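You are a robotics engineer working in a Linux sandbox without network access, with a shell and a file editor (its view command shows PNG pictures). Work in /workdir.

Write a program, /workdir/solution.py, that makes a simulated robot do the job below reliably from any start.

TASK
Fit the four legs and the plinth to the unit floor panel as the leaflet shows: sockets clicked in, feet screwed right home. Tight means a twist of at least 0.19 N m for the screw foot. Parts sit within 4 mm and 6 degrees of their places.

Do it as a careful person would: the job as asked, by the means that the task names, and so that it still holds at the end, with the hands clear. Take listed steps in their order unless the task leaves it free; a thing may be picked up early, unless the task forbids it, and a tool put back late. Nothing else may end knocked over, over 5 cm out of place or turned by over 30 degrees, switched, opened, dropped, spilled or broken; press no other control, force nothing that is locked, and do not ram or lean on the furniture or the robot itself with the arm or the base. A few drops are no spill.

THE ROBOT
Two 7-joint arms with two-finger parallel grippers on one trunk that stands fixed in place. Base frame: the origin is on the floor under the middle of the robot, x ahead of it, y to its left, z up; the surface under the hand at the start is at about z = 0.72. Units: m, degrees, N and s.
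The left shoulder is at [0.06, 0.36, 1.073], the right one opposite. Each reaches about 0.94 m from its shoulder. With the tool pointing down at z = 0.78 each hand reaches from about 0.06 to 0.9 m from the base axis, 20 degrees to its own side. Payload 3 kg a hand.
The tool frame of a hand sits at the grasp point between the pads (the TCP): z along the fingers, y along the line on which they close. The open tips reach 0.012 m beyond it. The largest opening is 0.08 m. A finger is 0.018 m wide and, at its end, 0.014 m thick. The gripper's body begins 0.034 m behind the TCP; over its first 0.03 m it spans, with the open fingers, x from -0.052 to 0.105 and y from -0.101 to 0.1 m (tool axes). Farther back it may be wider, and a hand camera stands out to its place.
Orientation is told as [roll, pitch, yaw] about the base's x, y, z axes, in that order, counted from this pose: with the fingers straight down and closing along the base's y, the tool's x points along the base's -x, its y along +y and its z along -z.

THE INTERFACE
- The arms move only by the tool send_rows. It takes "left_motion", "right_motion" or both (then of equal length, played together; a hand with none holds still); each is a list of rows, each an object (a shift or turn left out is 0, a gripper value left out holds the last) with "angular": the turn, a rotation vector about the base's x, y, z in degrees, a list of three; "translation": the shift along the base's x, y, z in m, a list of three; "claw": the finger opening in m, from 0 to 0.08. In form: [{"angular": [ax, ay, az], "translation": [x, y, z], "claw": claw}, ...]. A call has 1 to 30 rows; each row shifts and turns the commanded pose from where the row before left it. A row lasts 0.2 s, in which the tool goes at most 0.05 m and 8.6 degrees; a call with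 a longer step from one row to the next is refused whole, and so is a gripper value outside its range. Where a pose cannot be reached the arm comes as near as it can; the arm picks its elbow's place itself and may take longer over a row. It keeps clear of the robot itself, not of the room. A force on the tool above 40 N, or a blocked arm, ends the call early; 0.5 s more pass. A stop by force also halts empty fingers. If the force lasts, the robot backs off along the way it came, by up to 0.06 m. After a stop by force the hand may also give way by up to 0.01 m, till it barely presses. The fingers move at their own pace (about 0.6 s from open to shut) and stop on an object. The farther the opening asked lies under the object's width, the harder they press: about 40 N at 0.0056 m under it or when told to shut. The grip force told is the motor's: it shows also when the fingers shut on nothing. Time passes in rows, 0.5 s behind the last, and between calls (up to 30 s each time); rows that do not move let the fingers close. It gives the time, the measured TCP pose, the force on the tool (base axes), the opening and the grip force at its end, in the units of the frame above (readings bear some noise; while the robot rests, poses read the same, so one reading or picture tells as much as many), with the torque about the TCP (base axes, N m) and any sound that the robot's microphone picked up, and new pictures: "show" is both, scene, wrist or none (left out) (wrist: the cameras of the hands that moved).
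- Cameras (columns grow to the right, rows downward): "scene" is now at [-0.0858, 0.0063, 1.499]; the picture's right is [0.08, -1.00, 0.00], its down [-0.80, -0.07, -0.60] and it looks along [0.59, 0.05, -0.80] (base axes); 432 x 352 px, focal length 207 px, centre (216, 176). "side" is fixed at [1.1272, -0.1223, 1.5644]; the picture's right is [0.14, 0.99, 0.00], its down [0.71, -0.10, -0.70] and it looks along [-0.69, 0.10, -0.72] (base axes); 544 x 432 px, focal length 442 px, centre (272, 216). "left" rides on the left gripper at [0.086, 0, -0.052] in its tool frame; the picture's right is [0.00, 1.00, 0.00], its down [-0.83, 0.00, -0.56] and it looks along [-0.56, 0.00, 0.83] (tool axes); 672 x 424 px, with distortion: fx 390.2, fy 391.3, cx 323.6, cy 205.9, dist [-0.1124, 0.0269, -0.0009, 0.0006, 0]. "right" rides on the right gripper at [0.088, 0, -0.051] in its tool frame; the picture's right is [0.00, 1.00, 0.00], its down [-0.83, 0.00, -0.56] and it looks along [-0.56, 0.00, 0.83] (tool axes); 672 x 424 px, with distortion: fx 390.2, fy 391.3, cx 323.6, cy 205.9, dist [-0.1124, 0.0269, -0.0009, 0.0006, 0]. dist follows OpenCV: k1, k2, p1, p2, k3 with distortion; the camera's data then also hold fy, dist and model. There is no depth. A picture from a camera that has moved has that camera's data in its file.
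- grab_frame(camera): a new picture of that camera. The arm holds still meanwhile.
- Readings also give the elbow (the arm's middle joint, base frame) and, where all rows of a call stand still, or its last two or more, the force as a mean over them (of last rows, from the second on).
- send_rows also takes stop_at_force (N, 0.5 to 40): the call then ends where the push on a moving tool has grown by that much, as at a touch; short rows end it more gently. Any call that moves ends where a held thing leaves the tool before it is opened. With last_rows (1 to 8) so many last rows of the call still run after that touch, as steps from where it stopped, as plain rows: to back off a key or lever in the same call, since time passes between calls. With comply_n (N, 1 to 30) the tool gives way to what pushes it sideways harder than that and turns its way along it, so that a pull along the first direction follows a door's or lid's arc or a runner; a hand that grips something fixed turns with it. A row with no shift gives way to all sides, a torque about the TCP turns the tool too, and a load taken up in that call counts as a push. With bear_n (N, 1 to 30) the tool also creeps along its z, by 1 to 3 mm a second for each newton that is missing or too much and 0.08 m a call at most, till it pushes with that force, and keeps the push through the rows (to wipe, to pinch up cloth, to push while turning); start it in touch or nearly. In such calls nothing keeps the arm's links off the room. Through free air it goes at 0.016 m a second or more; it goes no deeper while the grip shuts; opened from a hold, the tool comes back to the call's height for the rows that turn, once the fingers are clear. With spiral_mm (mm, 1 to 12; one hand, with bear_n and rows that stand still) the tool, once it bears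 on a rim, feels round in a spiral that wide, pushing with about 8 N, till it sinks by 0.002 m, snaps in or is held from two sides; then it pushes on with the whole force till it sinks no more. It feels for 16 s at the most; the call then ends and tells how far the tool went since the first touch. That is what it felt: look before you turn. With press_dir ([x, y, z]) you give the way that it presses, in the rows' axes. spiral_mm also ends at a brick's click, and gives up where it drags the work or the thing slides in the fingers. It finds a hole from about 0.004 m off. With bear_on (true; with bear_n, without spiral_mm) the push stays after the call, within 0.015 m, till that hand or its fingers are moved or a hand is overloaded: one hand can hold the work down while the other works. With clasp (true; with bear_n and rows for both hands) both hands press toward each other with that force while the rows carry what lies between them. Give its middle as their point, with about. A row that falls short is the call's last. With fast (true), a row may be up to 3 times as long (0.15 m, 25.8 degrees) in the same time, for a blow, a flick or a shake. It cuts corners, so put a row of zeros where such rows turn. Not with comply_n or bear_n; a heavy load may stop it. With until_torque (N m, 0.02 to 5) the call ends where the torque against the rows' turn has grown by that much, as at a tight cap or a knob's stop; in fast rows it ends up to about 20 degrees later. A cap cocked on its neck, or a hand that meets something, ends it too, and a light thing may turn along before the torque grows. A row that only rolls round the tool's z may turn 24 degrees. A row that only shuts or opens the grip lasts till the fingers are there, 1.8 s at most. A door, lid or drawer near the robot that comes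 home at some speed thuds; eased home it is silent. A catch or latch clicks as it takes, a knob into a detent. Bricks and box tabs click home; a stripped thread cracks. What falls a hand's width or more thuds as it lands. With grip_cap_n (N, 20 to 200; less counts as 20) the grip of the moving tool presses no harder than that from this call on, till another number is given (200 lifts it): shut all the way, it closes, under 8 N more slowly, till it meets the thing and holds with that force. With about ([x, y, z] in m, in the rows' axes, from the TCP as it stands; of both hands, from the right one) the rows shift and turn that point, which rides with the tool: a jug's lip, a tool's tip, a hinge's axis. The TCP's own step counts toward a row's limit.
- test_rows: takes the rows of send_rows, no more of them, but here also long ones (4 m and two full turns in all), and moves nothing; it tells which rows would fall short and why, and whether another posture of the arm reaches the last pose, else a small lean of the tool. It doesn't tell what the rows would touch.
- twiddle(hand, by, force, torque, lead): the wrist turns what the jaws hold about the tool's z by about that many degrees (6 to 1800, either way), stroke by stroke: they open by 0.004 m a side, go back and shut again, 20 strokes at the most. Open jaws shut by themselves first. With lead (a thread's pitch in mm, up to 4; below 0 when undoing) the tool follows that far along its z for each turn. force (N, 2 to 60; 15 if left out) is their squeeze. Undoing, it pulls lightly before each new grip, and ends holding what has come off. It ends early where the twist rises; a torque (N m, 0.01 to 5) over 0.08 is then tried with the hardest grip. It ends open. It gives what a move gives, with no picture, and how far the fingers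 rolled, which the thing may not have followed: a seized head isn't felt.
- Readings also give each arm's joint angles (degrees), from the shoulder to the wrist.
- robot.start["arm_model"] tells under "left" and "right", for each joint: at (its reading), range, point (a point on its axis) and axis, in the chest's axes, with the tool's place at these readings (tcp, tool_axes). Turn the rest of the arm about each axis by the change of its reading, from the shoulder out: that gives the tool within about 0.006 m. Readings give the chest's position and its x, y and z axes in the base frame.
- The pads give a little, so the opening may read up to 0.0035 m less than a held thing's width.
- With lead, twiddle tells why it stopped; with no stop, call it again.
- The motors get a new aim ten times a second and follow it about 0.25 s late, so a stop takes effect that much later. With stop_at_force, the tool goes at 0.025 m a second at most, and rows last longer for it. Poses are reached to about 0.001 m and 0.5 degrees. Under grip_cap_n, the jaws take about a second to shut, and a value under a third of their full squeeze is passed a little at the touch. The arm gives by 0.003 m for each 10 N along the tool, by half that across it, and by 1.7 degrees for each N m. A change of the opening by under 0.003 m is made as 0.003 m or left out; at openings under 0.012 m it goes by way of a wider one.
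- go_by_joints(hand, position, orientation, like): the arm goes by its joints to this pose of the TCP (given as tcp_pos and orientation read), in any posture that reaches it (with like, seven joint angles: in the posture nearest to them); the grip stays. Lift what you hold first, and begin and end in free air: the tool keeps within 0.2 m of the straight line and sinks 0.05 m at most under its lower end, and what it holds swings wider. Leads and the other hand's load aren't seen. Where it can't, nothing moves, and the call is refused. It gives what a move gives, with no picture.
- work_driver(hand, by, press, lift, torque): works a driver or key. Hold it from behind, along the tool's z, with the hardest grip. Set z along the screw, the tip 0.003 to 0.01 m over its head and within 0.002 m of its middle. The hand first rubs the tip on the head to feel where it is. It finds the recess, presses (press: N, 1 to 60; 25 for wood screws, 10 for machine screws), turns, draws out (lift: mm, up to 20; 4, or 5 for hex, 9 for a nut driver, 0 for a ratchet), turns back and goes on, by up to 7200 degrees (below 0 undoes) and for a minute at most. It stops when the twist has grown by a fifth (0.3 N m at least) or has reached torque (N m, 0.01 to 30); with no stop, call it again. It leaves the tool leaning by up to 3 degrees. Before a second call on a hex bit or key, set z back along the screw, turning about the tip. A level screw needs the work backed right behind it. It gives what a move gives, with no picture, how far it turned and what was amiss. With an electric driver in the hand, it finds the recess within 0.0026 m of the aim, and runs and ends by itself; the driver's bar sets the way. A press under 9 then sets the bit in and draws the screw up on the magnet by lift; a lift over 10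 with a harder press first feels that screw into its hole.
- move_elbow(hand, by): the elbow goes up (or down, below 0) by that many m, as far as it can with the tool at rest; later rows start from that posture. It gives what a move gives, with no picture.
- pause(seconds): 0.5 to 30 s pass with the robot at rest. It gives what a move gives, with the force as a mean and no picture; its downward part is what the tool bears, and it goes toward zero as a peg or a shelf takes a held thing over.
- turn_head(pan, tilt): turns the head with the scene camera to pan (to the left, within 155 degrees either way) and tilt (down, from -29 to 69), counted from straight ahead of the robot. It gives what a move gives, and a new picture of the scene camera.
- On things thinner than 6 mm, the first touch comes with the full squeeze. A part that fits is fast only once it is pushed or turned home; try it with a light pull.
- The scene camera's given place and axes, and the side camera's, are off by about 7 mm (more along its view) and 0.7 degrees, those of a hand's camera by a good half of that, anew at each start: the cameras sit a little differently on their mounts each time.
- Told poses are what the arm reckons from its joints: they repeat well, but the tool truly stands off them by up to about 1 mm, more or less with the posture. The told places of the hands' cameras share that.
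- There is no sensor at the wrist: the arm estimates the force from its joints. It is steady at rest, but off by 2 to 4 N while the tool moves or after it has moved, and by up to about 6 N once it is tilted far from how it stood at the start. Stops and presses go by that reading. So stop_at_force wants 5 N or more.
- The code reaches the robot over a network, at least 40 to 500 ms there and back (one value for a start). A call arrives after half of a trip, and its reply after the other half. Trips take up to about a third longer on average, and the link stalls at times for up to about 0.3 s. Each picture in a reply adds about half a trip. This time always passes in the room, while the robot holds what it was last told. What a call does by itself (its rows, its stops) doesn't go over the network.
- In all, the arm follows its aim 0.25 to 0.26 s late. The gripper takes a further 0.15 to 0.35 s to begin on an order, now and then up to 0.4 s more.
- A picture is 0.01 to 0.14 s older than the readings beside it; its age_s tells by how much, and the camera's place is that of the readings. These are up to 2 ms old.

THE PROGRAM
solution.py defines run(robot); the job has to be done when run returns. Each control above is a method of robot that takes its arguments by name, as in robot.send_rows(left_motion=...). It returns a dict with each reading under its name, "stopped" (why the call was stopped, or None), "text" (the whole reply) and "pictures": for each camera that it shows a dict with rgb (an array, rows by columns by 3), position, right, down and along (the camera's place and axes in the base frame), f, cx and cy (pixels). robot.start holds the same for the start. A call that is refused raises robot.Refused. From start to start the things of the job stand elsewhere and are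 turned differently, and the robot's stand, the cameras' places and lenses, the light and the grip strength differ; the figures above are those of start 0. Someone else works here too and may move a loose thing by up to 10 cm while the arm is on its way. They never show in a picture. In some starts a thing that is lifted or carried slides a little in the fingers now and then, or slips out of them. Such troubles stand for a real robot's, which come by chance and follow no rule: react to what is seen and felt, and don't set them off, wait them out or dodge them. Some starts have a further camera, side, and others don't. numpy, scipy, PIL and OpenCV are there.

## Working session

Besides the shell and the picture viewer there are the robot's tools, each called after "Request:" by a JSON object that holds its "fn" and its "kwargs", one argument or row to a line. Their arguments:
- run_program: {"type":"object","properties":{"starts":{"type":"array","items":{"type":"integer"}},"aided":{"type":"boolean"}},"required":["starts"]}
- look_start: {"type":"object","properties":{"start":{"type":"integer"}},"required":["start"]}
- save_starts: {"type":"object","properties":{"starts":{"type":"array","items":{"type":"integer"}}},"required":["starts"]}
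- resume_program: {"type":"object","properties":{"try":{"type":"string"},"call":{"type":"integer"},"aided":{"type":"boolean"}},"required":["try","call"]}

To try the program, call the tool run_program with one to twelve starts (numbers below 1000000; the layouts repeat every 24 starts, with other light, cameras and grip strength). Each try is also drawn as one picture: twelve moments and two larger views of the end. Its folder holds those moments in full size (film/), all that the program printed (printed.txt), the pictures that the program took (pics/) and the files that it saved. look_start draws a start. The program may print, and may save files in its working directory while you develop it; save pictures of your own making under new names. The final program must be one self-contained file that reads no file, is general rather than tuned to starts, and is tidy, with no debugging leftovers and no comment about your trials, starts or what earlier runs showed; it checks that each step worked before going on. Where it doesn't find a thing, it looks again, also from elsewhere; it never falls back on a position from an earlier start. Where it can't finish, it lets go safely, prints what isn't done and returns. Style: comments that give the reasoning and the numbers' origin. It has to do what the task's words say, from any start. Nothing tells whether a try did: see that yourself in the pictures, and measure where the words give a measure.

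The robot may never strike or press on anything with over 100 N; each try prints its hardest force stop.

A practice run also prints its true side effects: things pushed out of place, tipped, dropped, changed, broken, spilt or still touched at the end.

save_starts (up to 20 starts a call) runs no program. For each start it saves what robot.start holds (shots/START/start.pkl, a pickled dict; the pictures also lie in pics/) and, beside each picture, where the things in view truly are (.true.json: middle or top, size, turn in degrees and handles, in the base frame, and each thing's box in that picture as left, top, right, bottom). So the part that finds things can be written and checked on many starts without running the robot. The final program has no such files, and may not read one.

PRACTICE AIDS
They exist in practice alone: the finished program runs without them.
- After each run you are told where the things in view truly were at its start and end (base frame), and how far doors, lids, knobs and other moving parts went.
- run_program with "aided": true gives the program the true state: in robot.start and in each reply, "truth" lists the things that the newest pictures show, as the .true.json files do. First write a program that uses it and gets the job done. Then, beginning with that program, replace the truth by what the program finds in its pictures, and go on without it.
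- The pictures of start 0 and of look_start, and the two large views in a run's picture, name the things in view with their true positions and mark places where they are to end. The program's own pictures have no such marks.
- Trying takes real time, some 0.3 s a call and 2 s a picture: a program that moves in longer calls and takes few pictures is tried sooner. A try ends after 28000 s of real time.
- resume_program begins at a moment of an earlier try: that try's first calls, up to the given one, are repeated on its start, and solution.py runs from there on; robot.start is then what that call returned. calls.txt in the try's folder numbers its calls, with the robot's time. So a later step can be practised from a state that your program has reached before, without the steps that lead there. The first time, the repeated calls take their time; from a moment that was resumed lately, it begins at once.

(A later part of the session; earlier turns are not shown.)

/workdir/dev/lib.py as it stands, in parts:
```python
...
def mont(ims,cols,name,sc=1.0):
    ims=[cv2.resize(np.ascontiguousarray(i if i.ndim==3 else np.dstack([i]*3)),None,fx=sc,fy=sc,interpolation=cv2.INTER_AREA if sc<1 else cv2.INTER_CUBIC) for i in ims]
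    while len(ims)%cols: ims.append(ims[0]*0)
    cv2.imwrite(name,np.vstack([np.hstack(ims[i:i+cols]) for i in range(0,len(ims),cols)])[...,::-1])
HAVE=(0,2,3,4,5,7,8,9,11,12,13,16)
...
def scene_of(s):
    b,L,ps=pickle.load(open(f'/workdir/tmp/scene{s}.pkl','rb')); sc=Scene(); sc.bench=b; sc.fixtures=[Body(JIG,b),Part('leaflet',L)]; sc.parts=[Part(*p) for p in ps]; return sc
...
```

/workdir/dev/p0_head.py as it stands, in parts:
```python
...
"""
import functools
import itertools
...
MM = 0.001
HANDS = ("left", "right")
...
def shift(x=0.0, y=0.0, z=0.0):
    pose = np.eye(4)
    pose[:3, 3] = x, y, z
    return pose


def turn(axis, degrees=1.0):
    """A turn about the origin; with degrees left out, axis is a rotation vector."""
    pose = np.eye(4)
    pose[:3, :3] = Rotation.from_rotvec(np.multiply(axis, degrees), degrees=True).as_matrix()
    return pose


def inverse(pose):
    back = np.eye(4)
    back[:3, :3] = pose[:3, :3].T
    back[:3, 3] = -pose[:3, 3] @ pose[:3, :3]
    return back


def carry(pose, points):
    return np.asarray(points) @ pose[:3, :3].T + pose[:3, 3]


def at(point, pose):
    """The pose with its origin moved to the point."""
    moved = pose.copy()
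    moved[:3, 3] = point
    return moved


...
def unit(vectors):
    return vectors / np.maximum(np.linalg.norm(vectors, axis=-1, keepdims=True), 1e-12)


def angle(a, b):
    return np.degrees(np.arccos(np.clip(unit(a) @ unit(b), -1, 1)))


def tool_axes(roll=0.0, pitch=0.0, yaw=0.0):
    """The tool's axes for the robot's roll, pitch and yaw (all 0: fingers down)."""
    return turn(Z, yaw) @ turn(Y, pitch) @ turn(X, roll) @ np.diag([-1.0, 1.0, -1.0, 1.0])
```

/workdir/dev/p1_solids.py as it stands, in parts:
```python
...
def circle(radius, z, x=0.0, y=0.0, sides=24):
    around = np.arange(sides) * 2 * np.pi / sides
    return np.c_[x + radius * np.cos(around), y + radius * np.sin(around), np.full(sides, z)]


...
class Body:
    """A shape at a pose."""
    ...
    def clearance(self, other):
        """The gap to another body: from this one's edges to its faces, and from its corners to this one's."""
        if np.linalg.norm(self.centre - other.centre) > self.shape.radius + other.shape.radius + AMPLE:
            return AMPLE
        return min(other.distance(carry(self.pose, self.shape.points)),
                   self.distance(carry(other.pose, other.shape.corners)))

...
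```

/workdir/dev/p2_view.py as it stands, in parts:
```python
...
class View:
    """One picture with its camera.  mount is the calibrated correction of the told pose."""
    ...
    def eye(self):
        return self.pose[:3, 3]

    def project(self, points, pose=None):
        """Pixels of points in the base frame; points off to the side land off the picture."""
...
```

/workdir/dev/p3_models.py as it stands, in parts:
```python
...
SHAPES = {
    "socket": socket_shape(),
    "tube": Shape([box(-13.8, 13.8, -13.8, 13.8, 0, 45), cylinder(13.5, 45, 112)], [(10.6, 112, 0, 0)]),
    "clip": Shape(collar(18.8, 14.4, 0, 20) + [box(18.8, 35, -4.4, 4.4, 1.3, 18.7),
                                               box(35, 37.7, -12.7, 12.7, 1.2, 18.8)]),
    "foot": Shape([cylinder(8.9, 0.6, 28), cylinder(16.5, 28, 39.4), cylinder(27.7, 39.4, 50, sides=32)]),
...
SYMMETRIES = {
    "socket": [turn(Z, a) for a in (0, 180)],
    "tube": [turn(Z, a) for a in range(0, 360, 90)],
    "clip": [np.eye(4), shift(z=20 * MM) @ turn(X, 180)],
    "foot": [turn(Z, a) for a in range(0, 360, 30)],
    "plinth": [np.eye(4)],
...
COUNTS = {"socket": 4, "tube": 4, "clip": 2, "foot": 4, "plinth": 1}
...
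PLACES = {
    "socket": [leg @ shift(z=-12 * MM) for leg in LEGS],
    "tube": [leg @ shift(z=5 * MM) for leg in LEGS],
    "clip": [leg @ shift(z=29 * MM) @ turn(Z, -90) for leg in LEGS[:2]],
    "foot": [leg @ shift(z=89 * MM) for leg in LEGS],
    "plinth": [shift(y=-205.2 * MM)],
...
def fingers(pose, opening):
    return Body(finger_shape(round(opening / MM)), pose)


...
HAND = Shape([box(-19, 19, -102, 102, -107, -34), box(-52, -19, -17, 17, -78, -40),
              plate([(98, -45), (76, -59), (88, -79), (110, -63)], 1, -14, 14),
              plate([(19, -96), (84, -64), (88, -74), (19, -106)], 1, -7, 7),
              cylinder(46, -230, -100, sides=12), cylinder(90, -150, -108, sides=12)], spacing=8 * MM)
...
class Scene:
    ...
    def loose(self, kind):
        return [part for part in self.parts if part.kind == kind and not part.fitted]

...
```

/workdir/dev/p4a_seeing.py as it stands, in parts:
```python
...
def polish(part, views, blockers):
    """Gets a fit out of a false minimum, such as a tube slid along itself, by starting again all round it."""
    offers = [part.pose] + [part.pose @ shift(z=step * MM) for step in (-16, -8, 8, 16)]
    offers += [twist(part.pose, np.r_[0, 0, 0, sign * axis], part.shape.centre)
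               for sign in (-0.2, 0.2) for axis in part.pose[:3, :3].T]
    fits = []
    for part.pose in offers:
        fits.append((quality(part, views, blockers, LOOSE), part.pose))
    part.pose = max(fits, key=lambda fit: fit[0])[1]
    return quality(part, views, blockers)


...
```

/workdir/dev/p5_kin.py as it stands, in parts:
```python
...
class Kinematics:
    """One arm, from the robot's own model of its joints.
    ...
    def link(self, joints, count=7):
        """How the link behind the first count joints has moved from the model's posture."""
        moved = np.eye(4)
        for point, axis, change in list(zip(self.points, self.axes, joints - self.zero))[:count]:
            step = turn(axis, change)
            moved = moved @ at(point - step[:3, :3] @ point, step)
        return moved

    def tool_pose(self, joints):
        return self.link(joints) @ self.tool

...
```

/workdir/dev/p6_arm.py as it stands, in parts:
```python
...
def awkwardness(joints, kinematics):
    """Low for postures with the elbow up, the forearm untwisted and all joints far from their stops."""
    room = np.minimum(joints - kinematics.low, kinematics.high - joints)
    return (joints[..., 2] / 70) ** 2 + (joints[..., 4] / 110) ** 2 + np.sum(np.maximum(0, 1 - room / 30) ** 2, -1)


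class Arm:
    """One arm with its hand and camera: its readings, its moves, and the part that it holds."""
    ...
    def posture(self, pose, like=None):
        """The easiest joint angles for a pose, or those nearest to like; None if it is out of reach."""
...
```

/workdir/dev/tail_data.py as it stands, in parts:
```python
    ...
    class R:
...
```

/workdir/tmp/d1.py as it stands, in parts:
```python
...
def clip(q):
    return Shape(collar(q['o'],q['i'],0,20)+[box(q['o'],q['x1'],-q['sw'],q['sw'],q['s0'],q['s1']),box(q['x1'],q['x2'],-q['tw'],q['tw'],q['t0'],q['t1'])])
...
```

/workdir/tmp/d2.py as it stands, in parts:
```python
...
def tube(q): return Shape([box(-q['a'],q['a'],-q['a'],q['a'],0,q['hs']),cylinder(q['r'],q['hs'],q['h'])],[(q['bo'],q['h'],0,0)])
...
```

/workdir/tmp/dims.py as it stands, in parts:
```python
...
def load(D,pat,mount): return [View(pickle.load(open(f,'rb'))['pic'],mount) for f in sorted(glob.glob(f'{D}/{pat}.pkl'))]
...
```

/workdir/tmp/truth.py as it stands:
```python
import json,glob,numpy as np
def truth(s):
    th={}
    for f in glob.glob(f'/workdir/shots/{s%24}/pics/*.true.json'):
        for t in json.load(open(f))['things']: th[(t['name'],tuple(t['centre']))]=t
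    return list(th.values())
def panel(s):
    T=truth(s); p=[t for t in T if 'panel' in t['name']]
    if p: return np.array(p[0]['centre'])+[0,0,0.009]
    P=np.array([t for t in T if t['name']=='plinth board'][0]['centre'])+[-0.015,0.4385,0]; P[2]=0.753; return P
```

```bash
cd /workdir; python3 - <<'E'
p=open('/workdir/dev/p4a_seeing.py').read()
p=p.replace('''    offers = [part.pose] + [part.pose @ shift(z=step * MM) for step in (-16, -8, 8, 16)]
''','''    offers = [part.pose @ shift(z=step * MM) for step in (0, -16, -8, 8, 16)]
    offers += [part.pose @ turn(Z, degrees) for degrees in (45, 90, 180, 270)]
''')
open('/workdir/dev/p4a_seeing.py','w').write(p)
E
cat > dev/p7_plan.py <<'E'
# ------------------------------------------------------------------ grips

Grip = collections.namedtuple("Grip", "pose width cost")    # the tool's pose in the part's frame
Reach = collections.namedtuple("Reach", "cost opening behind above")    # the last two are postures
Plan = collections.namedtuple("Plan", "cost arm part grip source target")

STAND_OFF = 70 * MM     # from this far behind a grip, the part is in the middle of the hand camera's picture
LIFT = 50 * MM          # clears the deepest rack, the feet's (28 mm)
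# How far above its place a part first meets what takes it: peg length, collar depth, the tube above
# the collar, stem length, and the height of a clip's tab.
ENTRY = {"socket": 12 * MM, "tube": 24 * MM, "clip": 88 * MM, "foot": 28 * MM, "plinth": 19 * MM}
HOVER = 28 * MM         # above that, the part is measured in the hand


def grip_choices(kind):
    """Rows of (turn about the part's z, lean about the closing line, x and z of the TCP, width, cost); mm."""
    all_round = range(0, 360, 15)
    for lean in range(-75, 76, 15):
        cos, sin = np.cos(np.radians(lean)), abs(np.sin(np.radians(lean)))
        corner = 12 * cos + 9 * sin     # how far the fingertips reach below the TCP
        if kind == "socket":
            # By the collar, just clear of the flange; across its short way only beside the ribs.
            yield from ((about, lean, 0, 19.5 + corner, 39.8, 0) for about in (90, 270))
            yield from ((about, lean, x, 19.5 + corner, 39.8, 2) for about in (0, 180) for x in (-17, -13, 13, 17))
        elif kind == "tube":
            yield from ((about, lean, 0, 88, 27, 0) for about in all_round)
        elif kind == "clip":
            # Far enough out for the palm (19 mm thick, 34 mm behind the TCP) to pass beside the tube.
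            out = max(0, 18 + 19 * cos - 34 * sin) * np.sign(lean) * (abs(lean) >= 30)
            yield from ((about, lean, out, 3.5 + corner, 37.6, 0) for about in (0, 180))
            yield from ((about, lean, 0, 3.5 + corner, 56.5, 1) for about in (90, 270))
        elif kind == "foot":
            yield from ((about, lean, 0, 46, 55, 0) for about in all_round)
            yield from ((about, 180 + lean, 0, 26 - corner, 17.8, 1) for about in all_round)
        else:
            yield from ((about, lean, 0, 114, 16, 0) for about in (0, 180))


@functools.cache
def grips(kind):
    """All ways to hold a kind of part in which only the pads touch it."""
    part, found = Body(SHAPES[kind], np.eye(4)), []
    for (about, lean, x, z, width, cost), back in itertools.product(grip_choices(kind), (0, 5)):
        pose = turn(Z, about) @ at((x * MM, 0, z * MM), tool_axes(pitch=lean)) @ shift(z=-back * MM)
        if kind == "clip" and width > 50:
            pose = shift(x=9.5 * MM) @ pose     # midway between the ring's back and the tab
        if fingers(pose, (width + 4) * MM).clearance(part) > MM and Body(HAND, pose).clearance(part) > 2 * MM:
            # A grip with only the tips on the part is for where there is no room for more.
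            found += [Grip(side @ pose, width * MM, cost + back / 5)
                      for side in (SYMMETRIES[kind] if kind == "clip" else [np.eye(4)])]
    return found


def lying(kind, tilt):
    """The part tilted about its x, with its lowest point at z = 0 and its middle over the origin."""
    shape, pose = SHAPES[kind], turn(X, tilt)
    return shift(*-carry(pose, shape.centre)[:2], -carry(pose, shape.corners)[:, 2].min()) @ pose


# Tilts at which a part can be set down, each with the tilt at which it then comes to rest: a socket
# on its pegs and the flange's edge or on its side, a foot on its stem or on stem and rim.
RESTS = {"socket": [(24, 24), (50, 24), (105, 105)], "tube": [(0, 0), (90, 90)], "clip": [(0, 0), (180, 180)],
         "foot": [(0, 0), (64, 64), (90, 64)], "plinth": []}
STATIONS = [shift(x * MM, y * MM) for x in (0, -70, 70) for y in (15, -50, 80)]     # between the legs


def strain(arm, poses):
    """A quick lower bound on the cost of tool poses: low for a hand that points down, infinite out of reach."""
    tilt = np.degrees(np.arccos(np.clip(-poses[..., 2, 2], -1, 1)))
    roll = np.degrees(np.arcsin(np.clip(np.abs(poses[..., 2, 1]), 0, 1)))
    # The last joint lies 0.21 m behind the TCP and gets 0.81 m from the shoulder at the most.
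    span = np.linalg.norm(poses[..., :3, 3] - 0.21 * poses[..., :3, 2] - arm.kinematics.shoulder, axis=-1)
    cost = (tilt / 35) ** 2 + (roll / 25) ** 2 + np.maximum(0, (span - 0.72) / 0.07) ** 2
    return np.where((tilt < 68) & (roll < 45) & (span < 0.81), cost, np.inf)


class Planner:
    """Finds the easiest hand and grip to take a part from where it lies to a target, in the scene as it is."""

    def __init__(self, scene):
        self.scene = scene
        self.reaches = {}

    def reach(self, arm, part, pose, width, rise):
        """How the hand comes to a tool pose and leaves it, along its fingers and straight up; None if it cannot."""
        key = arm, part, np.round(pose, 4).tobytes(), width, rise
        if key not in self.reaches:
            self.reaches[key] = self._reach(arm, part, pose, width, rise)
        return self.reaches[key]

    def _reach(self, arm, part, pose, width, rise):
        joints = arm.posture(pose)
        if joints is None:
            return None
        for opening in (min(width + spare * MM, 0.08) for spare in (22, 10)):
            room = arm.clearance(pose, joints, opening, [part])
            if room > 2.5 * MM:
                break
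        else:
            return None
        postures = []
        for end in (pose @ shift(z=-STAND_OFF), shift(z=rise) @ pose):
            postures.append(arm.posture(end, joints))
            if postures[-1] is None or np.abs(postures[-1] - joints).max() > 30:
                return None
            for share in (0.25, 0.5, 1):
                between = pose + share * (end - pose)
                room = min(room, arm.clearance(between, joints + share * (postures[-1] - joints), opening, [part]))
        if room <= 2.5 * MM:
            return None
        cost = awkwardness(joints, arm.kinematics) + 2 * max(0, 1 - room / (14 * MM)) + (opening < width + 15 * MM)
        return Reach(cost, opening, *postures)

    @staticmethod
    def bounds(arm, kind, source, targets):
        """Lower bounds on the cost, one row for each target and one column for each grip."""
        poses = np.array([grip.pose for grip in grips(kind)])
        return (strain(arm, source @ poses) + strain(arm, np.array(targets)[:, None] @ poses)
                + [grip.cost for grip in grips(kind)])

    def transfer(self, sources, targets, rise, effort=400):
        """The cheapest plan from any of the sources, which are (part, pose), to any of the targets."""
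        offers = []
        for arm, (part, source) in itertools.product(self.scene.arms, sources):
            bounds = self.bounds(arm, part.kind, source, targets)
            offers += [(bounds[t, g], arm, part, source, targets[t], grips(part.kind)[g])
                       for t, g in np.argwhere(np.isfinite(bounds))]
        best, tried = None, len(self.reaches)
        for bound, arm, part, source, target, grip in sorted(offers, key=lambda offer: offer[0]):
            # Once there is a plan, a better one is worth only a little more searching.
            if best and (bound > best.cost - 0.3 or len(self.reaches) > tried + effort / 4):
                break
            if len(self.reaches) > tried + effort:
                break
            take = self.reach(arm, part, source @ grip.pose, grip.width, LIFT)
            put = take and self.reach(arm, part, target @ grip.pose, grip.width, rise)
            if put and (best is None or bound + take.cost + put.cost < best.cost):
                best = Plan(bound + take.cost + put.cost, arm, part, grip, source, target)
        return best

    def direct(self, sources, place, **options):
        kind = sources[0][0].kind
        return self.transfer(sources, [place @ same for same in SYMMETRIES[kind]], ENTRY[kind] + HOVER, **options)

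    def by_the_panel(self, sources, place):
        """A plan that sets a part down on the panel, so that it can be fitted from there or at least lies better."""
        kind, arms = sources[0][0].kind, self.scene.arms
        targets = [place @ same for same in SYMMETRIES[kind]]
        offers = []
        for station, yaw, (tilt, rest) in itertools.product(STATIONS, range(0, 360, 30), RESTS[kind]):
            down, settled = (self.scene.bench @ station @ turn(Z, yaw) @ lying(kind, a) for a in (tilt, rest))
            onward = min(self.bounds(arm, kind, settled, targets[:4]).min() for arm in arms)
            for part, source in sources:
                cost = min(self.bounds(arm, kind, source, [down]).min() for arm in arms) + (tilt != rest)
                if np.isfinite(cost) and (np.isfinite(onward) or rest < angle(source[:3, 2], Z) - 30):
                    offers.append((cost + min(onward, 50), part, source, down, settled))
        plans, fallback = [], None
        for _, part, source, down, settled in sorted(offers, key=lambda offer: offer[0])[:150]:
            others = [other for other in self.scene.parts if other is not part]
            if any(Body(part.shape, down).clearance(other) < 25 * MM for other in others):
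                continue
            first = self.transfer([(part, source)], [down], LIFT, effort=60)
            second = first and self.direct([(part, settled)], place, effort=60)
            if second:
                plans.append(first._replace(cost=first.cost + second.cost))
            elif first and not fallback and angle(settled[:3, 2], Z) < angle(source[:3, 2], Z) - 30:
                fallback = first
            if len(plans) == 5:
                break
        return min(plans, key=lambda plan: plan.cost, default=fallback)


def squared_up(part):
    """The part's pose; a round foot is turned about itself so that its y is level and grips can be too."""
    if part.kind != "foot":
        return part.pose
    return part.pose @ turn(Z, np.degrees(np.arctan2(part.pose[2, 1], part.pose[2, 0])))


E
sed -i 's/^import functools/import collections\nimport functools/' dev/p0_head.py
cat >> dev/lib.py <<'E'
class FakeRobot:
    class Refused(Exception): pass
    def __init__(s,n): s.start=pickle.load(open(f'/workdir/shots/{n}/start.pkl','rb'))
def fake_arms(sc,n):
    r=FakeRobot(n); sc.arms=[Arm(r,h,sc) for h in HANDS]
    for a in sc.arms: a.pose=a.rest; a.joints=a.posture(a.rest)
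def ttilt(p): return round(float(angle(p[:3,2],-Z)))
E
cat > tmp/t7.py <<'E'
exec(open('/workdir/dev/lib.py').read())
t=time.time(); print({k:len(grips(k)) for k in COUNTS},round(time.time()-t,1))
for s in (map(int,sys.argv[1:]) if sys.argv[1:] else HAVE):
    sc=scene_of(s); fake_arms(sc,s); print('==',s,sc.bench[:2,3])
    for kind in COUNTS:
        o=[];t=time.time()
        order=PLACES[kind] if kind not in('tube','foot') else PLACES[kind][2:]+PLACES[kind][:2]
        for pl in order:
            for k in range(4):
                P=Planner(sc); src=[(p,squared_up(p)) for p in sc.loose(kind)]
                plan=P.direct(src,sc.bench@pl); d=plan is not None
                plan=plan or P.by_the_panel(src,sc.bench@pl)
                if not plan: o.append('FAIL'); break
                o.append('%s%s%d[%d/%d c%.0f]'%(plan.arm.hand[0],'' if d else '~',tilt(plan.part),ttilt(plan.source@plan.grip.pose),ttilt(plan.target@plan.grip.pose),plan.cost))
                plan.part.pose=plan.target
                if d: plan.part.fitted=True; break
                tl=tilt(plan.part); rest=dict(RESTS[kind])[tl]
                plan.part.pose=plan.target@inverse(lying(kind,tl))@lying(kind,rest)
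        print('  ',kind,' '.join(o),'%.0fs'%(time.time()-t))
E
export OMP_NUM_THREADS=1 OPENBLAS_NUM_THREADS=1; timeout 560 python3 tmp/t7.py 0 2 3 4 5 7 > tmp/o1.txt & timeout 560 python3 tmp/t7.py 8 9 11 12 13 16 > tmp/o2.txt; wait; cat tmp/o1.txt tmp/o2.txt
```

```text
{'socket': 184, 'tube': 528, 'clip': 164, 'foot': 1056, 'plinth': 6} 0.9
== 0 [0.47 0.04]
   socket l0[0/0 c2] l1[1/0 c2] r1[16/15 c2] l59[44/15 c4] 2s
   tube l0[0/0 c0] r0[0/0 c0] r0[0/0 c0] l0[0/0 c0] 1s
   clip l179[29/30 c4] l1[29/30 c5] 2s
   foot l1[1/0 c1] r1[1/0 c2] l1[15/15 c2] r65[24/45 c4] 4s
   plinth r0[0/0 c1] 0s
== 2 [0.62 0.09]
   socket l0[15/15 c2] l0[0/0 c2] l0[0/0 c2] l0[0/0 c2] 3s
   tube l0[0/0 c0] l0[15/15 c0] r0[0/0 c0] FAIL 1s
   clip l180[30/30 c5] l159[14/30 c3] 1s
   foot l1[15/15 c1] r1[15/15 c2] r1[1/0 c1] r47[2/45 c2] 3s
   plinth r0[0/0 c0] 0s
== 3 [0.47 0.04]
   socket l25[10/15 c1] l0[0/0 c2] r0[15/15 c2] l24[21/30 c3] 2s
   tube l0[0/0 c0] r0[0/0 c0] r0[0/0 c0] l0[0/0 c0] 1s
   clip l158[57/45 c11] l1[29/30 c4] 2s
   foot l1[1/0 c0] r0[0/0 c1] r2[2/0 c1] r0[0/0 c1] 3s
   plinth r0[0/0 c0] 0s
== 4 [0.62 0.14]
   socket l0[0/0 c2] l0[0/0 c2] l0[0/0 c2] l0[0/0 c2] 3s
   tube l0[0/0 c0] l0[0/0 c0] r0[0/0 c0] r0[0/0 c0] 0s
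   clip l1[30/30 c6] l~24[9/15 c9] l0[30/30 c5] 5s
   foot l1[15/15 c1] l0[15/15 c2] r1[1/0 c1] FAIL 4s
   plinth r0[0/0 c0] 0s
== 5 [0.62 0.09]
   socket l0[15/15 c2] l0[0/0 c2] l25[21/15 c3] l105[60/45 c7] 2s
   tube l0[0/0 c0] l0[15/15 c0] r0[0/0 c0] r0[0/0 c0] 1s
   clip l~179[1/0 c8] l180[30/30 c4] l1[31/30 c5] 8s
   foot l1[1/0 c0] r1[15/15 c2] r1[1/0 c1] r2[2/0 c1] 3s
   plinth r0[0/0 c0] 0s
== 7 [0.52 0.19]
   socket l0[0/0 c1] l0[0/0 c2] l0[0/0 c2] l105[60/45 c7] 1s
   tube l0[0/0 c0] l0[0/0 c0] l0[0/0 c0] FAIL 2s
   clip l1[31/30 c5] l0[0/0 c2] 1s
   foot l3[3/0 c0] l1[1/0 c1] l1[1/0 c1] r2[2/0 c1] 4s
   plinth r0[0/0 c0] 0s
{'socket': 184, 'tube': 528, 'clip': 164, 'foot': 1056, 'plinth': 6} 0.9
== 8 [0.62 0.09]
   socket l0[0/0 c2] l0[0/0 c2] l25[25/0 c3] l104[59/45 c7] 2s
   tube l0[0/0 c0] r0[15/15 c0] r0[0/0 c0] FAIL 0s
   clip l~179[30/30 c10] l180[30/30 c5] l1[1/0 c2] 6s
   foot l6[6/0 c1] r1[16/15 c2] r1[1/0 c1] r1[1/0 c1] 4s
   plinth r0[0/0 c0] 0s
== 9 [0.62 0.19]
   socket l0[0/0 c2] l0[0/0 c2] l0[0/0 c2] l24[9/15 c2] 2s
   tube l0[0/0 c0] l0[0/0 c0] r0[0/0 c0] FAIL 1s
   clip l180[30/30 c5] l29[1/30 c4] 1s
   foot l1[1/0 c0] l1[16/15 c2] r1[1/0 c1] r1[1/0 c1] 3s
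   plinth r0[0/0 c0] 0s
== 11 [0.42 0.09]
   socket l0[0/0 c2] l17[17/0 c2] r0[15/15 c2] l0[15/15 c3] 3s
   tube l0[0/0 c0] r0[0/0 c2] l0[0/0 c0] FAIL 2s
   clip l179[29/30 c4] l1[1/0 c2] 2s
   foot l1[1/0 c1] r0[0/0 c2] r1[1/0 c1] r1[1/0 c1] 4s
   plinth r0[0/0 c0] 0s
== 12 [0.57 0.09]
   socket l0[0/0 c2] l0[0/0 c2] l0[0/0 c2] l25[10/15 c2] 2s
   tube l0[0/0 c0] l0[15/15 c0] r0[0/0 c0] FAIL 1s
   clip l180[30/30 c5] l179[1/0 c2] 1s
   foot l2[2/0 c1] r2[16/15 c2] r1[1/0 c1] FAIL 3s
   plinth r0[0/0 c0] 0s
== 13 [0.62 0.09]
   socket l0[15/15 c2] l0[0/0 c2] l25[25/0 c4] l104[59/45 c7] 2s
   tube l0[0/0 c0] l0[0/0 c0] r0[0/0 c0] r0[0/0 c0] 0s
   clip l~178[2/0 c8] l180[30/30 c4] l153[14/30 c5] 7s
   foot l1[14/15 c1] r2[13/15 c1] r1[1/0 c1] r2[2/0 c1] 3s
   plinth r0[0/0 c0] 0s
== 16 [0.52 0.09]
   socket l0[0/0 c2] l0[0/0 c2] l0[0/0 c2] l58[28/30 c3] 2s
   tube l0[0/0 c0] l0[0/0 c0] r0[0/0 c0] r0[0/0 c0] 0s
   clip l0[30/30 c6] l1[30/30 c5] 2s
   foot l2[2/0 c1] r2[2/0 c1] r2[2/0 c1] r65[20/45 c2] 3s
   plinth r0[0/0 c0] 0s
```

```bash
cd /workdir; python3 - <<'E'
p=open('/workdir/dev/p7_plan.py').read()
p=p.replace("itertools.product(grip_choices(kind), (0, 5)):","itertools.product(grip_choices(kind), (0, 4, 8)):")
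p=p.replace("cost + back / 5)","cost + back / 4)")
p=p.replace('''def lying(kind, tilt):''','''@functools.cache
def grip_table(kind):
    """The grips' poses, costs, and the corners of the hand's body, counterweight and camera in the part's frame."""
    poses = np.array([grip.pose for grip in grips(kind)])
    corners = np.vstack([solid.corners for solid in HAND.solids[:3]])
    return poses, np.array([grip.cost for grip in grips(kind)]), np.array([carry(pose, corners) for pose in poses])


def lying(kind, tilt):''')
old=p[p.index('        poses = np.array([grip.pose for grip in grips(kind)])\n        return (strain'):p.index('    def transfer(')]
p=p.replace(old,'''        poses, costs, corners = grip_table(kind)

        def at_end(pose):
            # Hardly anywhere is there room for the hand to hang lower than the part.
            hangs = (corners @ pose[2, :3]).min(1) < (SHAPES[kind].corners @ pose[2, :3]).min() - 15 * MM
            return np.where(hangs, np.inf, strain(arm, pose @ poses))

        return costs + at_end(source) + np.array([at_end(target) for target in targets])

''')
open('/workdir/dev/p7_plan.py','w').write(p)
E
export OMP_NUM_THREADS=1 OPENBLAS_NUM_THREADS=1; timeout 560 python3 tmp/t7.py 2 4 7 > tmp/o1.txt & timeout 560 python3 tmp/t7.py 8 9 11 12 > tmp/o2.txt; wait; cat tmp/o1.txt tmp/o2.txt | grep -v "socket l\|plinth r"
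```

```text
{'socket': 286, 'tube': 792, 'clip': 252, 'foot': 1584, 'plinth': 10} 1.3
== 2 [0.62 0.09]
   tube l0[0/0 c0] l0[15/15 c0] r0[0/0 c0] FAIL 1s
   clip l180[30/30 c5] l159[14/30 c3] 1s
   foot l1[15/15 c1] r1[15/15 c2] r1[1/0 c1] r47[2/45 c2] 3s
== 4 [0.62 0.14]
   tube l0[0/0 c0] l0[0/0 c0] r0[0/0 c0] r0[0/0 c0] 0s
   clip l1[30/30 c6] l~24[9/15 c9] l0[30/30 c5] 6s
   foot l1[15/15 c1] l0[15/15 c2] r1[1/0 c1] FAIL 5s
== 7 [0.52 0.19]
   tube l0[0/0 c0] l0[0/0 c0] l0[0/0 c0] FAIL 2s
   clip l1[31/30 c5] l0[0/0 c2] 2s
   foot l3[3/0 c0] l1[1/0 c1] l1[1/0 c1] r2[2/0 c1] 4s
{'socket': 286, 'tube': 792, 'clip': 252, 'foot': 1584, 'plinth': 10} 1.3
== 8 [0.62 0.09]
   tube l0[0/0 c0] r0[15/15 c0] r0[0/0 c0] FAIL 1s
   clip l1[45/45 c9] l179[30/30 c5] 2s
   foot l6[6/0 c1] r1[16/15 c2] r1[1/0 c1] r1[1/0 c1] 4s
== 9 [0.62 0.19]
   tube l0[0/0 c0] l0[0/0 c0] r0[0/0 c0] FAIL 1s
   clip l180[30/30 c5] l29[1/30 c4] 1s
   foot l1[1/0 c0] l1[16/15 c2] r1[1/0 c1] r1[1/0 c1] 3s
== 11 [0.42 0.09]
   tube l0[0/0 c0] r0[0/0 c2] l0[0/0 c0] FAIL 2s
   clip l179[29/30 c4] l1[1/0 c2] 2s
   foot l1[1/0 c1] r0[0/0 c2] r1[1/0 c1] r1[1/0 c1] 4s
== 12 [0.57 0.09]
   tube l0[0/0 c0] l0[15/15 c0] r0[0/0 c0] FAIL 2s
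   clip l180[30/30 c5] l179[1/0 c2] 2s
   foot l2[2/0 c1] r2[16/15 c2] r1[1/0 c1] FAIL 4s
```

```bash
cd /workdir; cat > tmp/t8.py <<'E'
exec(open('/workdir/dev/lib.py').read())
def why(s,kind,tl):
    sc=scene_of(s); fake_arms(sc,s); p=[p for p in sc.loose(kind) if tilt(p)>tl][0]; a=sc.arms[1]; P=Planner(sc); src=squared_up(p)
    print(s,p.pose[:3,2],p.centre,p.pose[2,:2])
    poses,costs,corners=grip_table(kind); b=strain(a,src@poses)+costs; n=0
    for g in np.argsort(b)[:400]:
        G=grips(kind)[g]; pose=src@G.pose; j=a.posture(pose)
        if abs(pose[2,1])>0.1 or not np.isfinite(b[g]): continue
        hang=((corners[g]@src[2,:3]).min()-(p.shape.corners@src[2,:3]).min())*1000
        if hang<-15: continue
        r=P.reach(a,p,pose,G.width,LIFT)
        print('  ',ttilt(pose),'cam %.1f'%pose[2,0],G.cost,'hang %.0f'%hang,None if j is None else [round(x*1000,1) for x in(a.clearance(pose,j,G.width+0.01,[p]),fingers(pose,G.width+.01).clearance(sc.fixtures[0]),Body(HAND,pose).clearance(sc.fixtures[0]),Body(HAND,pose).clearance(sc.fixtures[1]))],r and round(r.cost,1)); n+=1
        if n>17: break
why(8,'tube',80); why(12,'foot',170)
E
python3 tmp/t8.py
```

```text
8 [ 0.99 -0.11 -0.01] [ 0.88 -0.18  0.74] [ 0.02 -1.  ]
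12 [-0.01  0.01 -1.  ] [ 0.83 -0.23  0.75] [ 0.02 -0.  ]
   15 cam 0.3 1.0 hang 64 [np.float64(15.2), np.float64(25.3), 30.0, 30.0] 0.0
   15 cam -0.3 1.0 hang 57 [np.float64(11.7), np.float64(25.3), np.float64(11.7), 30.0] 0.3
   14 cam -0.2 1.0 hang 58 [np.float64(16.6), np.float64(25.4), np.float64(25.1), 30.0] 0.0
   14 cam 0.2 1.0 hang 64 [np.float64(16.9), np.float64(25.4), 30.0, 30.0] 0.0
   15 cam -0.3 1.0 hang 57 [np.float64(11.7), np.float64(25.2), np.float64(11.7), 30.0] 0.3
   15 cam 0.3 1.0 hang 64 [np.float64(-3.5), np.float64(25.2), 30.0, 30.0] None
   14 cam -0.2 1.0 hang 58 [np.float64(20.0), np.float64(25.5), np.float64(25.8), 30.0] 0.0
   14 cam 0.2 1.0 hang 64 [np.float64(20.6), np.float64(25.5), 30.0, 30.0] 0.0
   15 cam 0.3 1.0 hang 63 [np.float64(-10.7), np.float64(25.2), 30.0, 30.0] None
   15 cam -0.3 1.0 hang 56 [np.float64(12.0), np.float64(25.2), np.float64(12.9), 30.0] 0.4
   14 cam -0.2 1.0 hang 58 [np.float64(18.7), np.float64(25.6), np.float64(18.7), 30.0] 0.0
   14 cam 0.2 1.0 hang 65 [np.float64(18.7), np.float64(25.6), np.float64(18.7), 30.0] 0.0
   15 cam 0.3 1.0 hang 63 [np.float64(20.8), np.float64(25.2), 30.0, 30.0] 0.8
   15 cam -0.3 1.0 hang 56 [np.float64(2.2), np.float64(25.2), np.float64(20.6), 30.0] None
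   14 cam 0.2 1.0 hang 65 [np.float64(19.1), np.float64(25.7), np.float64(19.1), 30.0] 0.0
   14 cam -0.2 1.0 hang 58 [np.float64(19.1), np.float64(25.7), np.float64(19.1), 30.0] 0.0
   16 cam -0.3 1.0 hang 55 [np.float64(3.8), np.float64(25.2), np.float64(27.8), 30.0] 1.5
   16 cam 0.3 1.0 hang 63 [np.float64(12.6), np.float64(25.2), np.float64(27.8), 30.0] 0.5
```

```bash
cd /workdir; python3 - <<'E'
p=open('/workdir/dev/p7_plan.py').read()
i=p.index('def grip_choices'); j=p.index('@functools.cache\ndef grip_table')
p=p[:i]+'''def grip_choices(kind):
    """Rows of (turn about the part's z, lean about the closing line, x and z of the TCP, width, cost); mm."""
    all_round = range(0, 360, 15)
    for lean in range(-165, 181, 15):
        cos, sin = np.abs([np.cos(np.radians(lean)), np.sin(np.radians(lean))])
        corner = 12 * cos + 9 * sin     # how far the fingertips reach beyond the TCP, along the part's z
        if kind == "socket":
            # By the collar, just clear of the flange; across its short way only beside the ribs.
            yield from ((about, lean, 0, 19.5 + corner, 39.8, 0) for about in (90, 270))
            yield from ((about, lean, x, 19.5 + corner, 39.8, 2) for about in (0, 180) for x in (-17, -13, 13, 17))
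            if abs(lean) > 90:
                yield from ((about, lean, 0, 14.6, 55.4, 3) for about in (0, 180))     # upside down: by the flange
        elif kind == "tube":
            yield from ((about, lean, 0, 88, 27, 0) for about in all_round if abs(lean) <= 75)
            yield from ((about, lean, 0, 25, 27.6, 0) for about in all_round[::6] if abs(lean) > 60)
        elif kind == "clip" and abs(lean) <= 90:
            # Far enough out for the palm (19 mm thick, 34 mm behind the TCP) to pass beside the tube.
            out = max(0, 18 + 19 * cos - 34 * sin) * np.sign(lean) * (abs(lean) >= 30)
            yield from ((about, lean, out, 3.5 + corner, 37.6, 0) for about in (0, 180))
            yield from ((about, lean, 0, 3.5 + corner, 56.5, 1) for about in (90, 270))
        elif kind == "foot":
            by_disc = abs(lean) <= 90
            yield from ((about, lean, 0, 46, 55, 0) if by_disc else (about, lean, 0, 26 - corner, 17.8, 1)
                        for about in all_round)
        elif kind == "plinth" and abs(lean) <= 45:
            yield from ((about, lean, 0, 114, 16, 0) for about in (0, 180))


@functools.cache
def grips(kind):
    """All ways to hold a kind of part in which only the pads touch it."""
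    part, found = Body(SHAPES[kind], np.eye(4)), []
    # Holding a part nearer the fingertips costs more; it is for where there is no room for a full grip.
    for (about, lean, x, z, width, cost), back in itertools.product(grip_choices(kind), (0, 4, 8)):
        pose = turn(Z, about) @ at((x * MM, 0, z * MM), tool_axes(pitch=lean)) @ shift(z=-back * MM)
        if kind == "clip" and width > 50:
            pose = shift(x=9.5 * MM) @ pose     # midway between the ring's back and the tab
        if kind == "foot" and back:
            continue
        if fingers(pose, (width + 4) * MM).clearance(part) > MM and Body(HAND, pose).clearance(part) > 2 * MM:
            found += [Grip(side @ pose, width * MM, cost + back / 4)
                      for side in (SYMMETRIES[kind] if kind == "clip" else [np.eye(4)])]
    return found


'''+p[j:]
i=p.index('def strain('); j=p.index('class Planner')
p=p[:i]+'''def strain(arm, kind, poses):
    """Quick lower bounds on the cost of holding a part: a row for each of its poses, a column for each grip.

    They are low for a hand that points down, and infinite out of reach.
    """
    grip_poses, costs, corners = grip_table(kind)
    poses = np.array(poses)
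    tools = poses[:, None] @ grip_poses
    tilt = np.degrees(np.arccos(np.clip(-tools[..., 2, 2], -1, 1)))
    roll = np.degrees(np.arcsin(np.clip(np.abs(tools[..., 2, 1]), 0, 1)))
    # The last joint lies 0.21 m behind the TCP and gets 0.81 m from the shoulder at the most.
    span = np.linalg.norm(tools[..., :3, 3] - 0.21 * tools[..., :3, 2] - arm.kinematics.shoulder, axis=-1)
    # Hardly anywhere is there room for the hand to hang much lower than the part.
    height = (corners @ poses[:, 2, :3].T).min(1) - (SHAPES[kind].corners @ poses[:, 2, :3].T).min(0)
    cost = costs / 2 + (tilt / 35) ** 2 + (roll / 25) ** 2 + np.maximum(0, (span - 0.72) / 0.07) ** 2
    return np.where((tilt < 68) & (roll < 45) & (span < 0.81) & (height.T > -15 * MM), cost, np.inf)


def alike(kind, pose):
    return [pose @ same for same in SYMMETRIES[kind]]


'''+p[j:]
i=p.index('    @staticmethod\n    def bounds'); j=p.index('def squared_up')
p=p[:i]+'''    def transfer(self, sources, target, rise, effort=400):
        """The cheapest plan that takes one of the sources, which are (part, pose), to the target."""
        kind = sources[0][0].kind
        offers, targets = [], alike(kind, target)
        for arm, (part, source) in itertools.product(self.scene.arms, sources):
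            bounds = strain(arm, kind, [source]) + strain(arm, kind, targets)
            offers += [(bounds[t, g], arm, part, source, targets[t], grips(kind)[g])
                       for t, g in np.argwhere(np.isfinite(bounds))]
        best, tried = None, len(self.reaches)
        for bound, arm, part, source, target, grip in sorted(offers, key=lambda offer: offer[0]):
            # Once there is a plan, a better one is worth only a little more searching.
            if len(self.reaches) > tried + (effort / 3 if best else effort) or best and bound > best.cost - 0.3:
                break
            take = self.reach(arm, part, source @ grip.pose, grip.width, LIFT)
            put = take and self.reach(arm, part, target @ grip.pose, grip.width, rise)
            if put and (best is None or bound + take.cost + put.cost < best.cost):
                best = Plan(bound + take.cost + put.cost, arm, part, grip, source, target)
        return best

    def by_the_panel(self, sources, place):
        """A plan that sets a part down on the panel, so that it can be fitted from there or at least lies better."""
        kind, arms = sources[0][0].kind, self.scene.arms
        takes = [[strain(arm, kind, [source])[0] for arm in arms] for _, source in sources]
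        fits = [strain(arm, kind, alike(kind, place)).min(0) for arm in arms]
        offers = []
        for station, yaw, (tilt, rest) in itertools.product(STATIONS, range(0, 360, 30), RESTS[kind]):
            down, settled = (self.scene.bench @ station @ turn(Z, yaw) @ lying(kind, a) for a in (tilt, rest))
            puts = [strain(arm, kind, alike(kind, down)).min(0) for arm in arms]
            onward = np.min(np.add(fits, [strain(arm, kind, [settled])[0] for arm in arms]))
            for (part, source), take in zip(sources, takes):
                cost = np.min(np.add(take, puts)) + (tilt != rest) + 10 * np.linalg.norm(station[:3, 3])
                rights_it = rest < angle(source[:3, 2], Z) - 30
                if np.isfinite(cost) and (np.isfinite(onward) or rights_it):
                    offers.append((cost + min(onward, 50), part, source, down, settled, rights_it))
        plans, fallback = [], None
        for _, part, source, down, settled, rights_it in sorted(offers, key=lambda offer: offer[0])[:200]:
            others = [other for other in self.scene.parts if other is not part]
            if any(Body(part.shape, down).clearance(other) < 25 * MM for other in others):
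                continue
            first = self.transfer([(part, source)], down, LIFT, effort=80)
            second = first and self.transfer([(part, settled)], place, ENTRY[kind] + HOVER, effort=80)
            if second:
                plans.append(first._replace(cost=first.cost + second.cost))
            elif rights_it:
                fallback = fallback or first
            if len(plans) == 6:
                break
        return min(plans, key=lambda plan: plan.cost, default=fallback)


'''+p[j:]
open('/workdir/dev/p7_plan.py','w').write(p)
E
sed -i 's/plan=P.direct(src,sc.bench@pl)/plan=P.transfer(src,sc.bench@pl,ENTRY[kind]+HOVER)/' tmp/t7.py
python3 - <<'E'
p=open('/workdir/tmp/t7.py').read()
p=p.replace("plan.part.pose=plan.target@inverse(lying(kind,tl))@lying(kind,rest)","""
                if rest!=tl:
                    ax=unit(np.cross(Z,plan.target[:3,2])); q=turn(ax,rest-tl)@at((0,0,0),plan.target); c=plan.part.centre
                    q=shift(*(c-carry(q,plan.part.shape.centre)))@q; plan.part.pose=shift(z=sc.bench[2,3]-carry(q,plan.part.shape.corners)[:,2].min())@q""")
open('/workdir/tmp/t7.py','w').write(p)
E
export OMP_NUM_THREADS=1 OPENBLAS_NUM_THREADS=1; timeout 560 python3 tmp/t7.py 2 4 7 > tmp/o1.txt & timeout 560 python3 tmp/t7.py 8 9 11 12 > tmp/o2.txt; wait; cat tmp/o1.txt tmp/o2.txt | grep -v "socket l\|plinth r"
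```

```text
{'socket': 424, 'tube': 972, 'clip': 292, 'foot': 576, 'plinth': 10} 1.3
== 2 [0.62 0.09]
   tube l0[0/0 c0] l0[15/15 c0] r0[0/0 c0] r~91[14/15 c12] l90[30/60 c8] 5s
   clip l180[30/30 c5] l159[14/30 c5] 1s
   foot l1[15/15 c1] r47[17/30 c1] r1[1/0 c1] r1[1/0 c1] 4s
== 4 [0.62 0.14]
   tube l0[0/0 c0] l0[0/0 c0] r0[0/0 c0] r0[0/0 c0] 0s
   clip l1[30/30 c6] l~24[9/15 c8] l0[30/30 c4] 6s
   foot l1[15/15 c1] l0[15/15 c2] r1[1/0 c1] FAIL 5s
== 7 [0.52 0.19]
   tube l0[0/0 c0] l0[0/0 c0] l0[0/0 c0] r~91[1/0 c11] l90[30/60 c7] 6s
   clip l1[31/30 c5] l0[45/45 c7] 2s
   foot l3[3/0 c0] l1[1/0 c1] l1[1/0 c1] r2[2/0 c1] 4s
{'socket': 424, 'tube': 972, 'clip': 292, 'foot': 576, 'plinth': 10} 1.3
== 8 [0.62 0.09]
   tube l0[0/0 c0] r0[15/15 c0] r0[0/0 c0] r~91[14/15 c12] l90[30/60 c8] 5s
   clip l~179[30/30 c10] l180[30/30 c4] l1[31/30 c5] 7s
   foot l6[6/0 c1] r1[16/15 c2] r1[1/0 c1] r1[1/0 c1] 4s
== 9 [0.62 0.19]
   tube l0[0/0 c0] l0[0/0 c0] r0[0/0 c0] FAIL 1s
   clip l180[30/30 c5] l29[1/30 c4] 1s
   foot l1[1/0 c0] l1[16/15 c2] r1[1/0 c1] r1[1/0 c1] 3s
== 11 [0.42 0.09]
   tube l0[0/0 c0] r0[0/0 c0] l0[0/0 c0] r~91[16/15 c12] l90[30/60 c7] 6s
   clip l179[29/30 c4] l1[29/30 c4] 2s
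   foot l1[1/0 c1] r1[1/0 c1] l0[0/0 c1] r1[1/0 c1] 5s
== 12 [0.57 0.09]
   tube l0[0/0 c0] l0[15/15 c0] r0[0/0 c0] FAIL 2s
   clip l180[30/30 c5] l179[1/0 c2] 2s
   foot l2[2/0 c1] r2[16/15 c2] r1[1/0 c1] r~179[29/60 c8] l64[34/30 c2] 6s
```

```bash
cd /workdir; cat > tmp/t8.py <<'E'
exec(open('/workdir/dev/lib.py').read())
def why(s,kind,tl,n=9):
    sc=scene_of(s); fake_arms(sc,s); p=[p for p in sc.loose(kind) if tilt(p)>tl][0]; a=sc.arms[1]; P=Planner(sc); src=squared_up(p)
    sc.parts=[q for q in sc.parts if q is p or q.kind in('plinth','foot') and kind!='foot' or q.kind=='plinth']
    print(s,p.pose[:3,2],p.centre,carry(inverse(sc.bench),p.centre),(inverse(sc.bench)@sc.fixtures[1].pose)[:2,3])
    b=strain(a,kind,[src])[0]; R=[]
    for g in np.flatnonzero(np.isfinite(b)):
        G=grips(kind)[g]; pose=src@G.pose; j=a.posture(pose)
        if abs(pose[2,1])>0.2: continue
        r=P.reach(a,p,pose,G.width,LIFT)
        R.append((-1 if j is None else a.clearance(pose,j,G.width+0.01,[p]),ttilt(pose),'cam %.1f'%pose[2,0],'z%d'%(G.pose[2,3]*1000),'b%.1f'%b[g],[round(float(x)*1000,1) for x in(fingers(pose,G.width+.01).clearance(sc.fixtures[0]),fingers(pose,G.width+.01).clearance(sc.fixtures[1]),Body(HAND,pose).clearance(sc.fixtures[0]),Body(HAND,pose).clearance(sc.fixtures[1]))],r and round(float(r.cost),1)))
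    if kind=='foot': R=[r for r in R if r[1]>25]
    print(len(R),sum(r[-1] is not None for r in R))
    for r in sorted(R,key=lambda r:-r[0])[:n]: print('  ','%.1f'%(r[0]*1000),*r[1:])
why(9,'tube',80); why(12,'tube',80); why(4,'foot',170,14)
E
python3 tmp/t8.py
```

```text
9 [ 0.81  0.59 -0.01] [ 0.88 -0.06  0.73] [ 0.25 -0.25 -0.02] [0.25 0.01]
18 0
   -4.6 15 cam 0.3 z22 b2.3 [6.8, 25.3, 13.5, -4.6] None
   -5.1 15 cam -0.3 z23 b1.9 [2.9, 25.3, -0.7, 23.3] None
   -6.0 15 cam 0.3 z23 b1.9 [2.9, 25.3, 13.4, -6.0] None
   -7.0 30 cam -0.5 z25 b1.0 [-1.9, 18.5, -7.0, 30.0] None
   -7.5 30 cam -0.5 z23 b1.4 [1.5, 21.7, -7.5, 30.0] None
   -8.0 15 cam -0.3 z22 b2.3 [6.8, 25.3, 0.9, 23.8] None
   -10.2 30 cam -0.5 z21 b1.9 [5.0, 25.7, -10.2, 30.0] None
   -14.7 30 cam 0.5 z25 b1.0 [-1.9, 18.5, 4.9, 10.9] None
   -15.8 30 cam 0.5 z23 b1.4 [1.5, 21.7, 3.2, 12.7] None
12 [ 1.   -0.09 -0.01] [ 0.85 -0.13  0.73] [ 0.28 -0.21 -0.02] [0.23 0.03]
24 1
   2.6 29 cam 0.5 z21 b1.7 [6.5, 2.6, 16.3, 19.9] 2.7
   2.4 14 cam -0.2 z22 b1.5 [8.3, 2.4, 9.2, 9.3] None
   2.4 14 cam 0.2 z22 b1.5 [8.3, 2.4, 30.0, 9.3] None
   2.0 29 cam 0.5 z23 b1.2 [3.1, 2.0, 12.8, 16.6] None
   1.8 14 cam -0.2 z23 b1.0 [4.5, 1.9, 7.5, 6.6] None
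   1.8 14 cam 0.2 z23 b1.0 [4.5, 1.9, 29.7, 6.6] None
   -0.4 29 cam 0.5 z25 b0.7 [-0.4, 1.1, 9.3, 13.2] None
   -1.9 14 cam -0.2 z25 b0.5 [0.6, 1.7, 8.2, 3.9] None
   -1.9 14 cam 0.2 z25 b0.5 [0.6, 1.7, 25.8, 3.9] None
4 [-0.02 -0.   -1.  ] [ 0.91 -0.22  0.75] [ 0.28 -0.35 -0.01] [0.23 0.01]
38 0
   3.4 44 cam 0.7 z11 b3.2 [23.8, 30.0, 22.2, 17.6] None
   2.8 44 cam -0.7 z11 b3.2 [23.8, 30.0, 2.8, 17.6] None
   -1.0 59 cam 0.9 z12 b4.2 [23.8, 30.0, -1.0, 8.3] None
   -2.4 29 cam 0.5 z11 b2.2 [24.0, 30.0, 30.0, 30.0] None
   -2.4 29 cam -0.5 z11 b2.2 [24.0, 30.0, 12.2, 30.0] None
   -6.0 59 cam 0.9 z12 b3.5 [23.9, 30.0, -6.0, 21.8] None
   -7.8 44 cam 0.7 z11 b2.5 [23.9, 30.0, 15.7, 26.3] None
   -7.8 44 cam -0.7 z11 b2.5 [23.9, 30.0, -7.0, 26.3] None
   -17.2 29 cam -0.5 z11 b1.8 [24.1, 30.0, 1.3, 30.0] None
   -17.2 29 cam 0.5 z11 b1.8 [24.1, 30.0, 30.0, 30.0] None
   -21.5 29 cam 0.5 z11 b1.7 [24.2, 30.0, 30.0, 30.0] None
   -21.6 29 cam -0.5 z11 b1.7 [24.2, 30.0, 0.5, 30.0] None
   -26.2 59 cam 0.9 z12 b3.4 [23.9, 30.0, -5.8, 30.0] None
   -26.3 44 cam 0.7 z11 b2.2 [23.9, 30.0, 17.2, 30.0] None
```

```bash
cd /workdir; cat > tmp/t9.py <<'E'
exec(open('/workdir/dev/lib.py').read())
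ims=[]
for s,cam in((0,'side'),(4,'side'),(0,'scene'),(4,'scene')):
    st=pickle.load(open(f'shots/{s}/start.pkl','rb')); v=View(st['pictures'][cam]); k=2 if cam=='side' else 2.52
    im=cv2.resize(v.rgb,(1088,864) ,interpolation=cv2.INTER_CUBIC); kk=np.array([1088/v.width,864/v.height])
    for h in HANDS:
        K=Kinematics(st,h); q=np.array(st[h+'_joint angles']); L=K.link(q,5); T=K.tool_pose(q)
        w=carry(L,K.wrist); e=carry(K.link(q,4),K.elbow); a6=L[:3,:3]@K.axes[5]; a5=L[:3,:3]@K.axes[4]
        def ball(p,r,c):
            u=v.project(p)*kk; d=(p-v.eye)@v.pose[:3,2]; cv2.circle(im,tuple(u.astype(int)),int(r*v.focal[0]*kk[0]/d),c,1,cv2.LINE_AA)
        ball(w,0.058,(255,0,0)); ball(w+0.08*a6,0.05,(0,0,255)); ball(w+0.07*a6-0.1*a5,0.045,(0,0,255)); ball(w-0.2*a5,0.06,(255,0,0)); ball(e,0.07,(255,0,0))
        for p in v.project(carry(T,HAND.points))*kk: cv2.circle(im,tuple(p.astype(int)),1,(0,170,0),-1)
        if s==0 and cam=='side': print(a5,a6,w-e)
    ims.append(im[:520])
mont(ims,2,'tmp/a.png',0.8)
E
python3 tmp/t9.py
```

```text
[-0.66  0.45  0.61] [0.57 0.83 0.  ] [ 0.29 -0.2  -0.17]
[ 0.87 -0.08 -0.48] [ 0.09  1.   -0.  ] [ 0.38 -0.03 -0.11]
```

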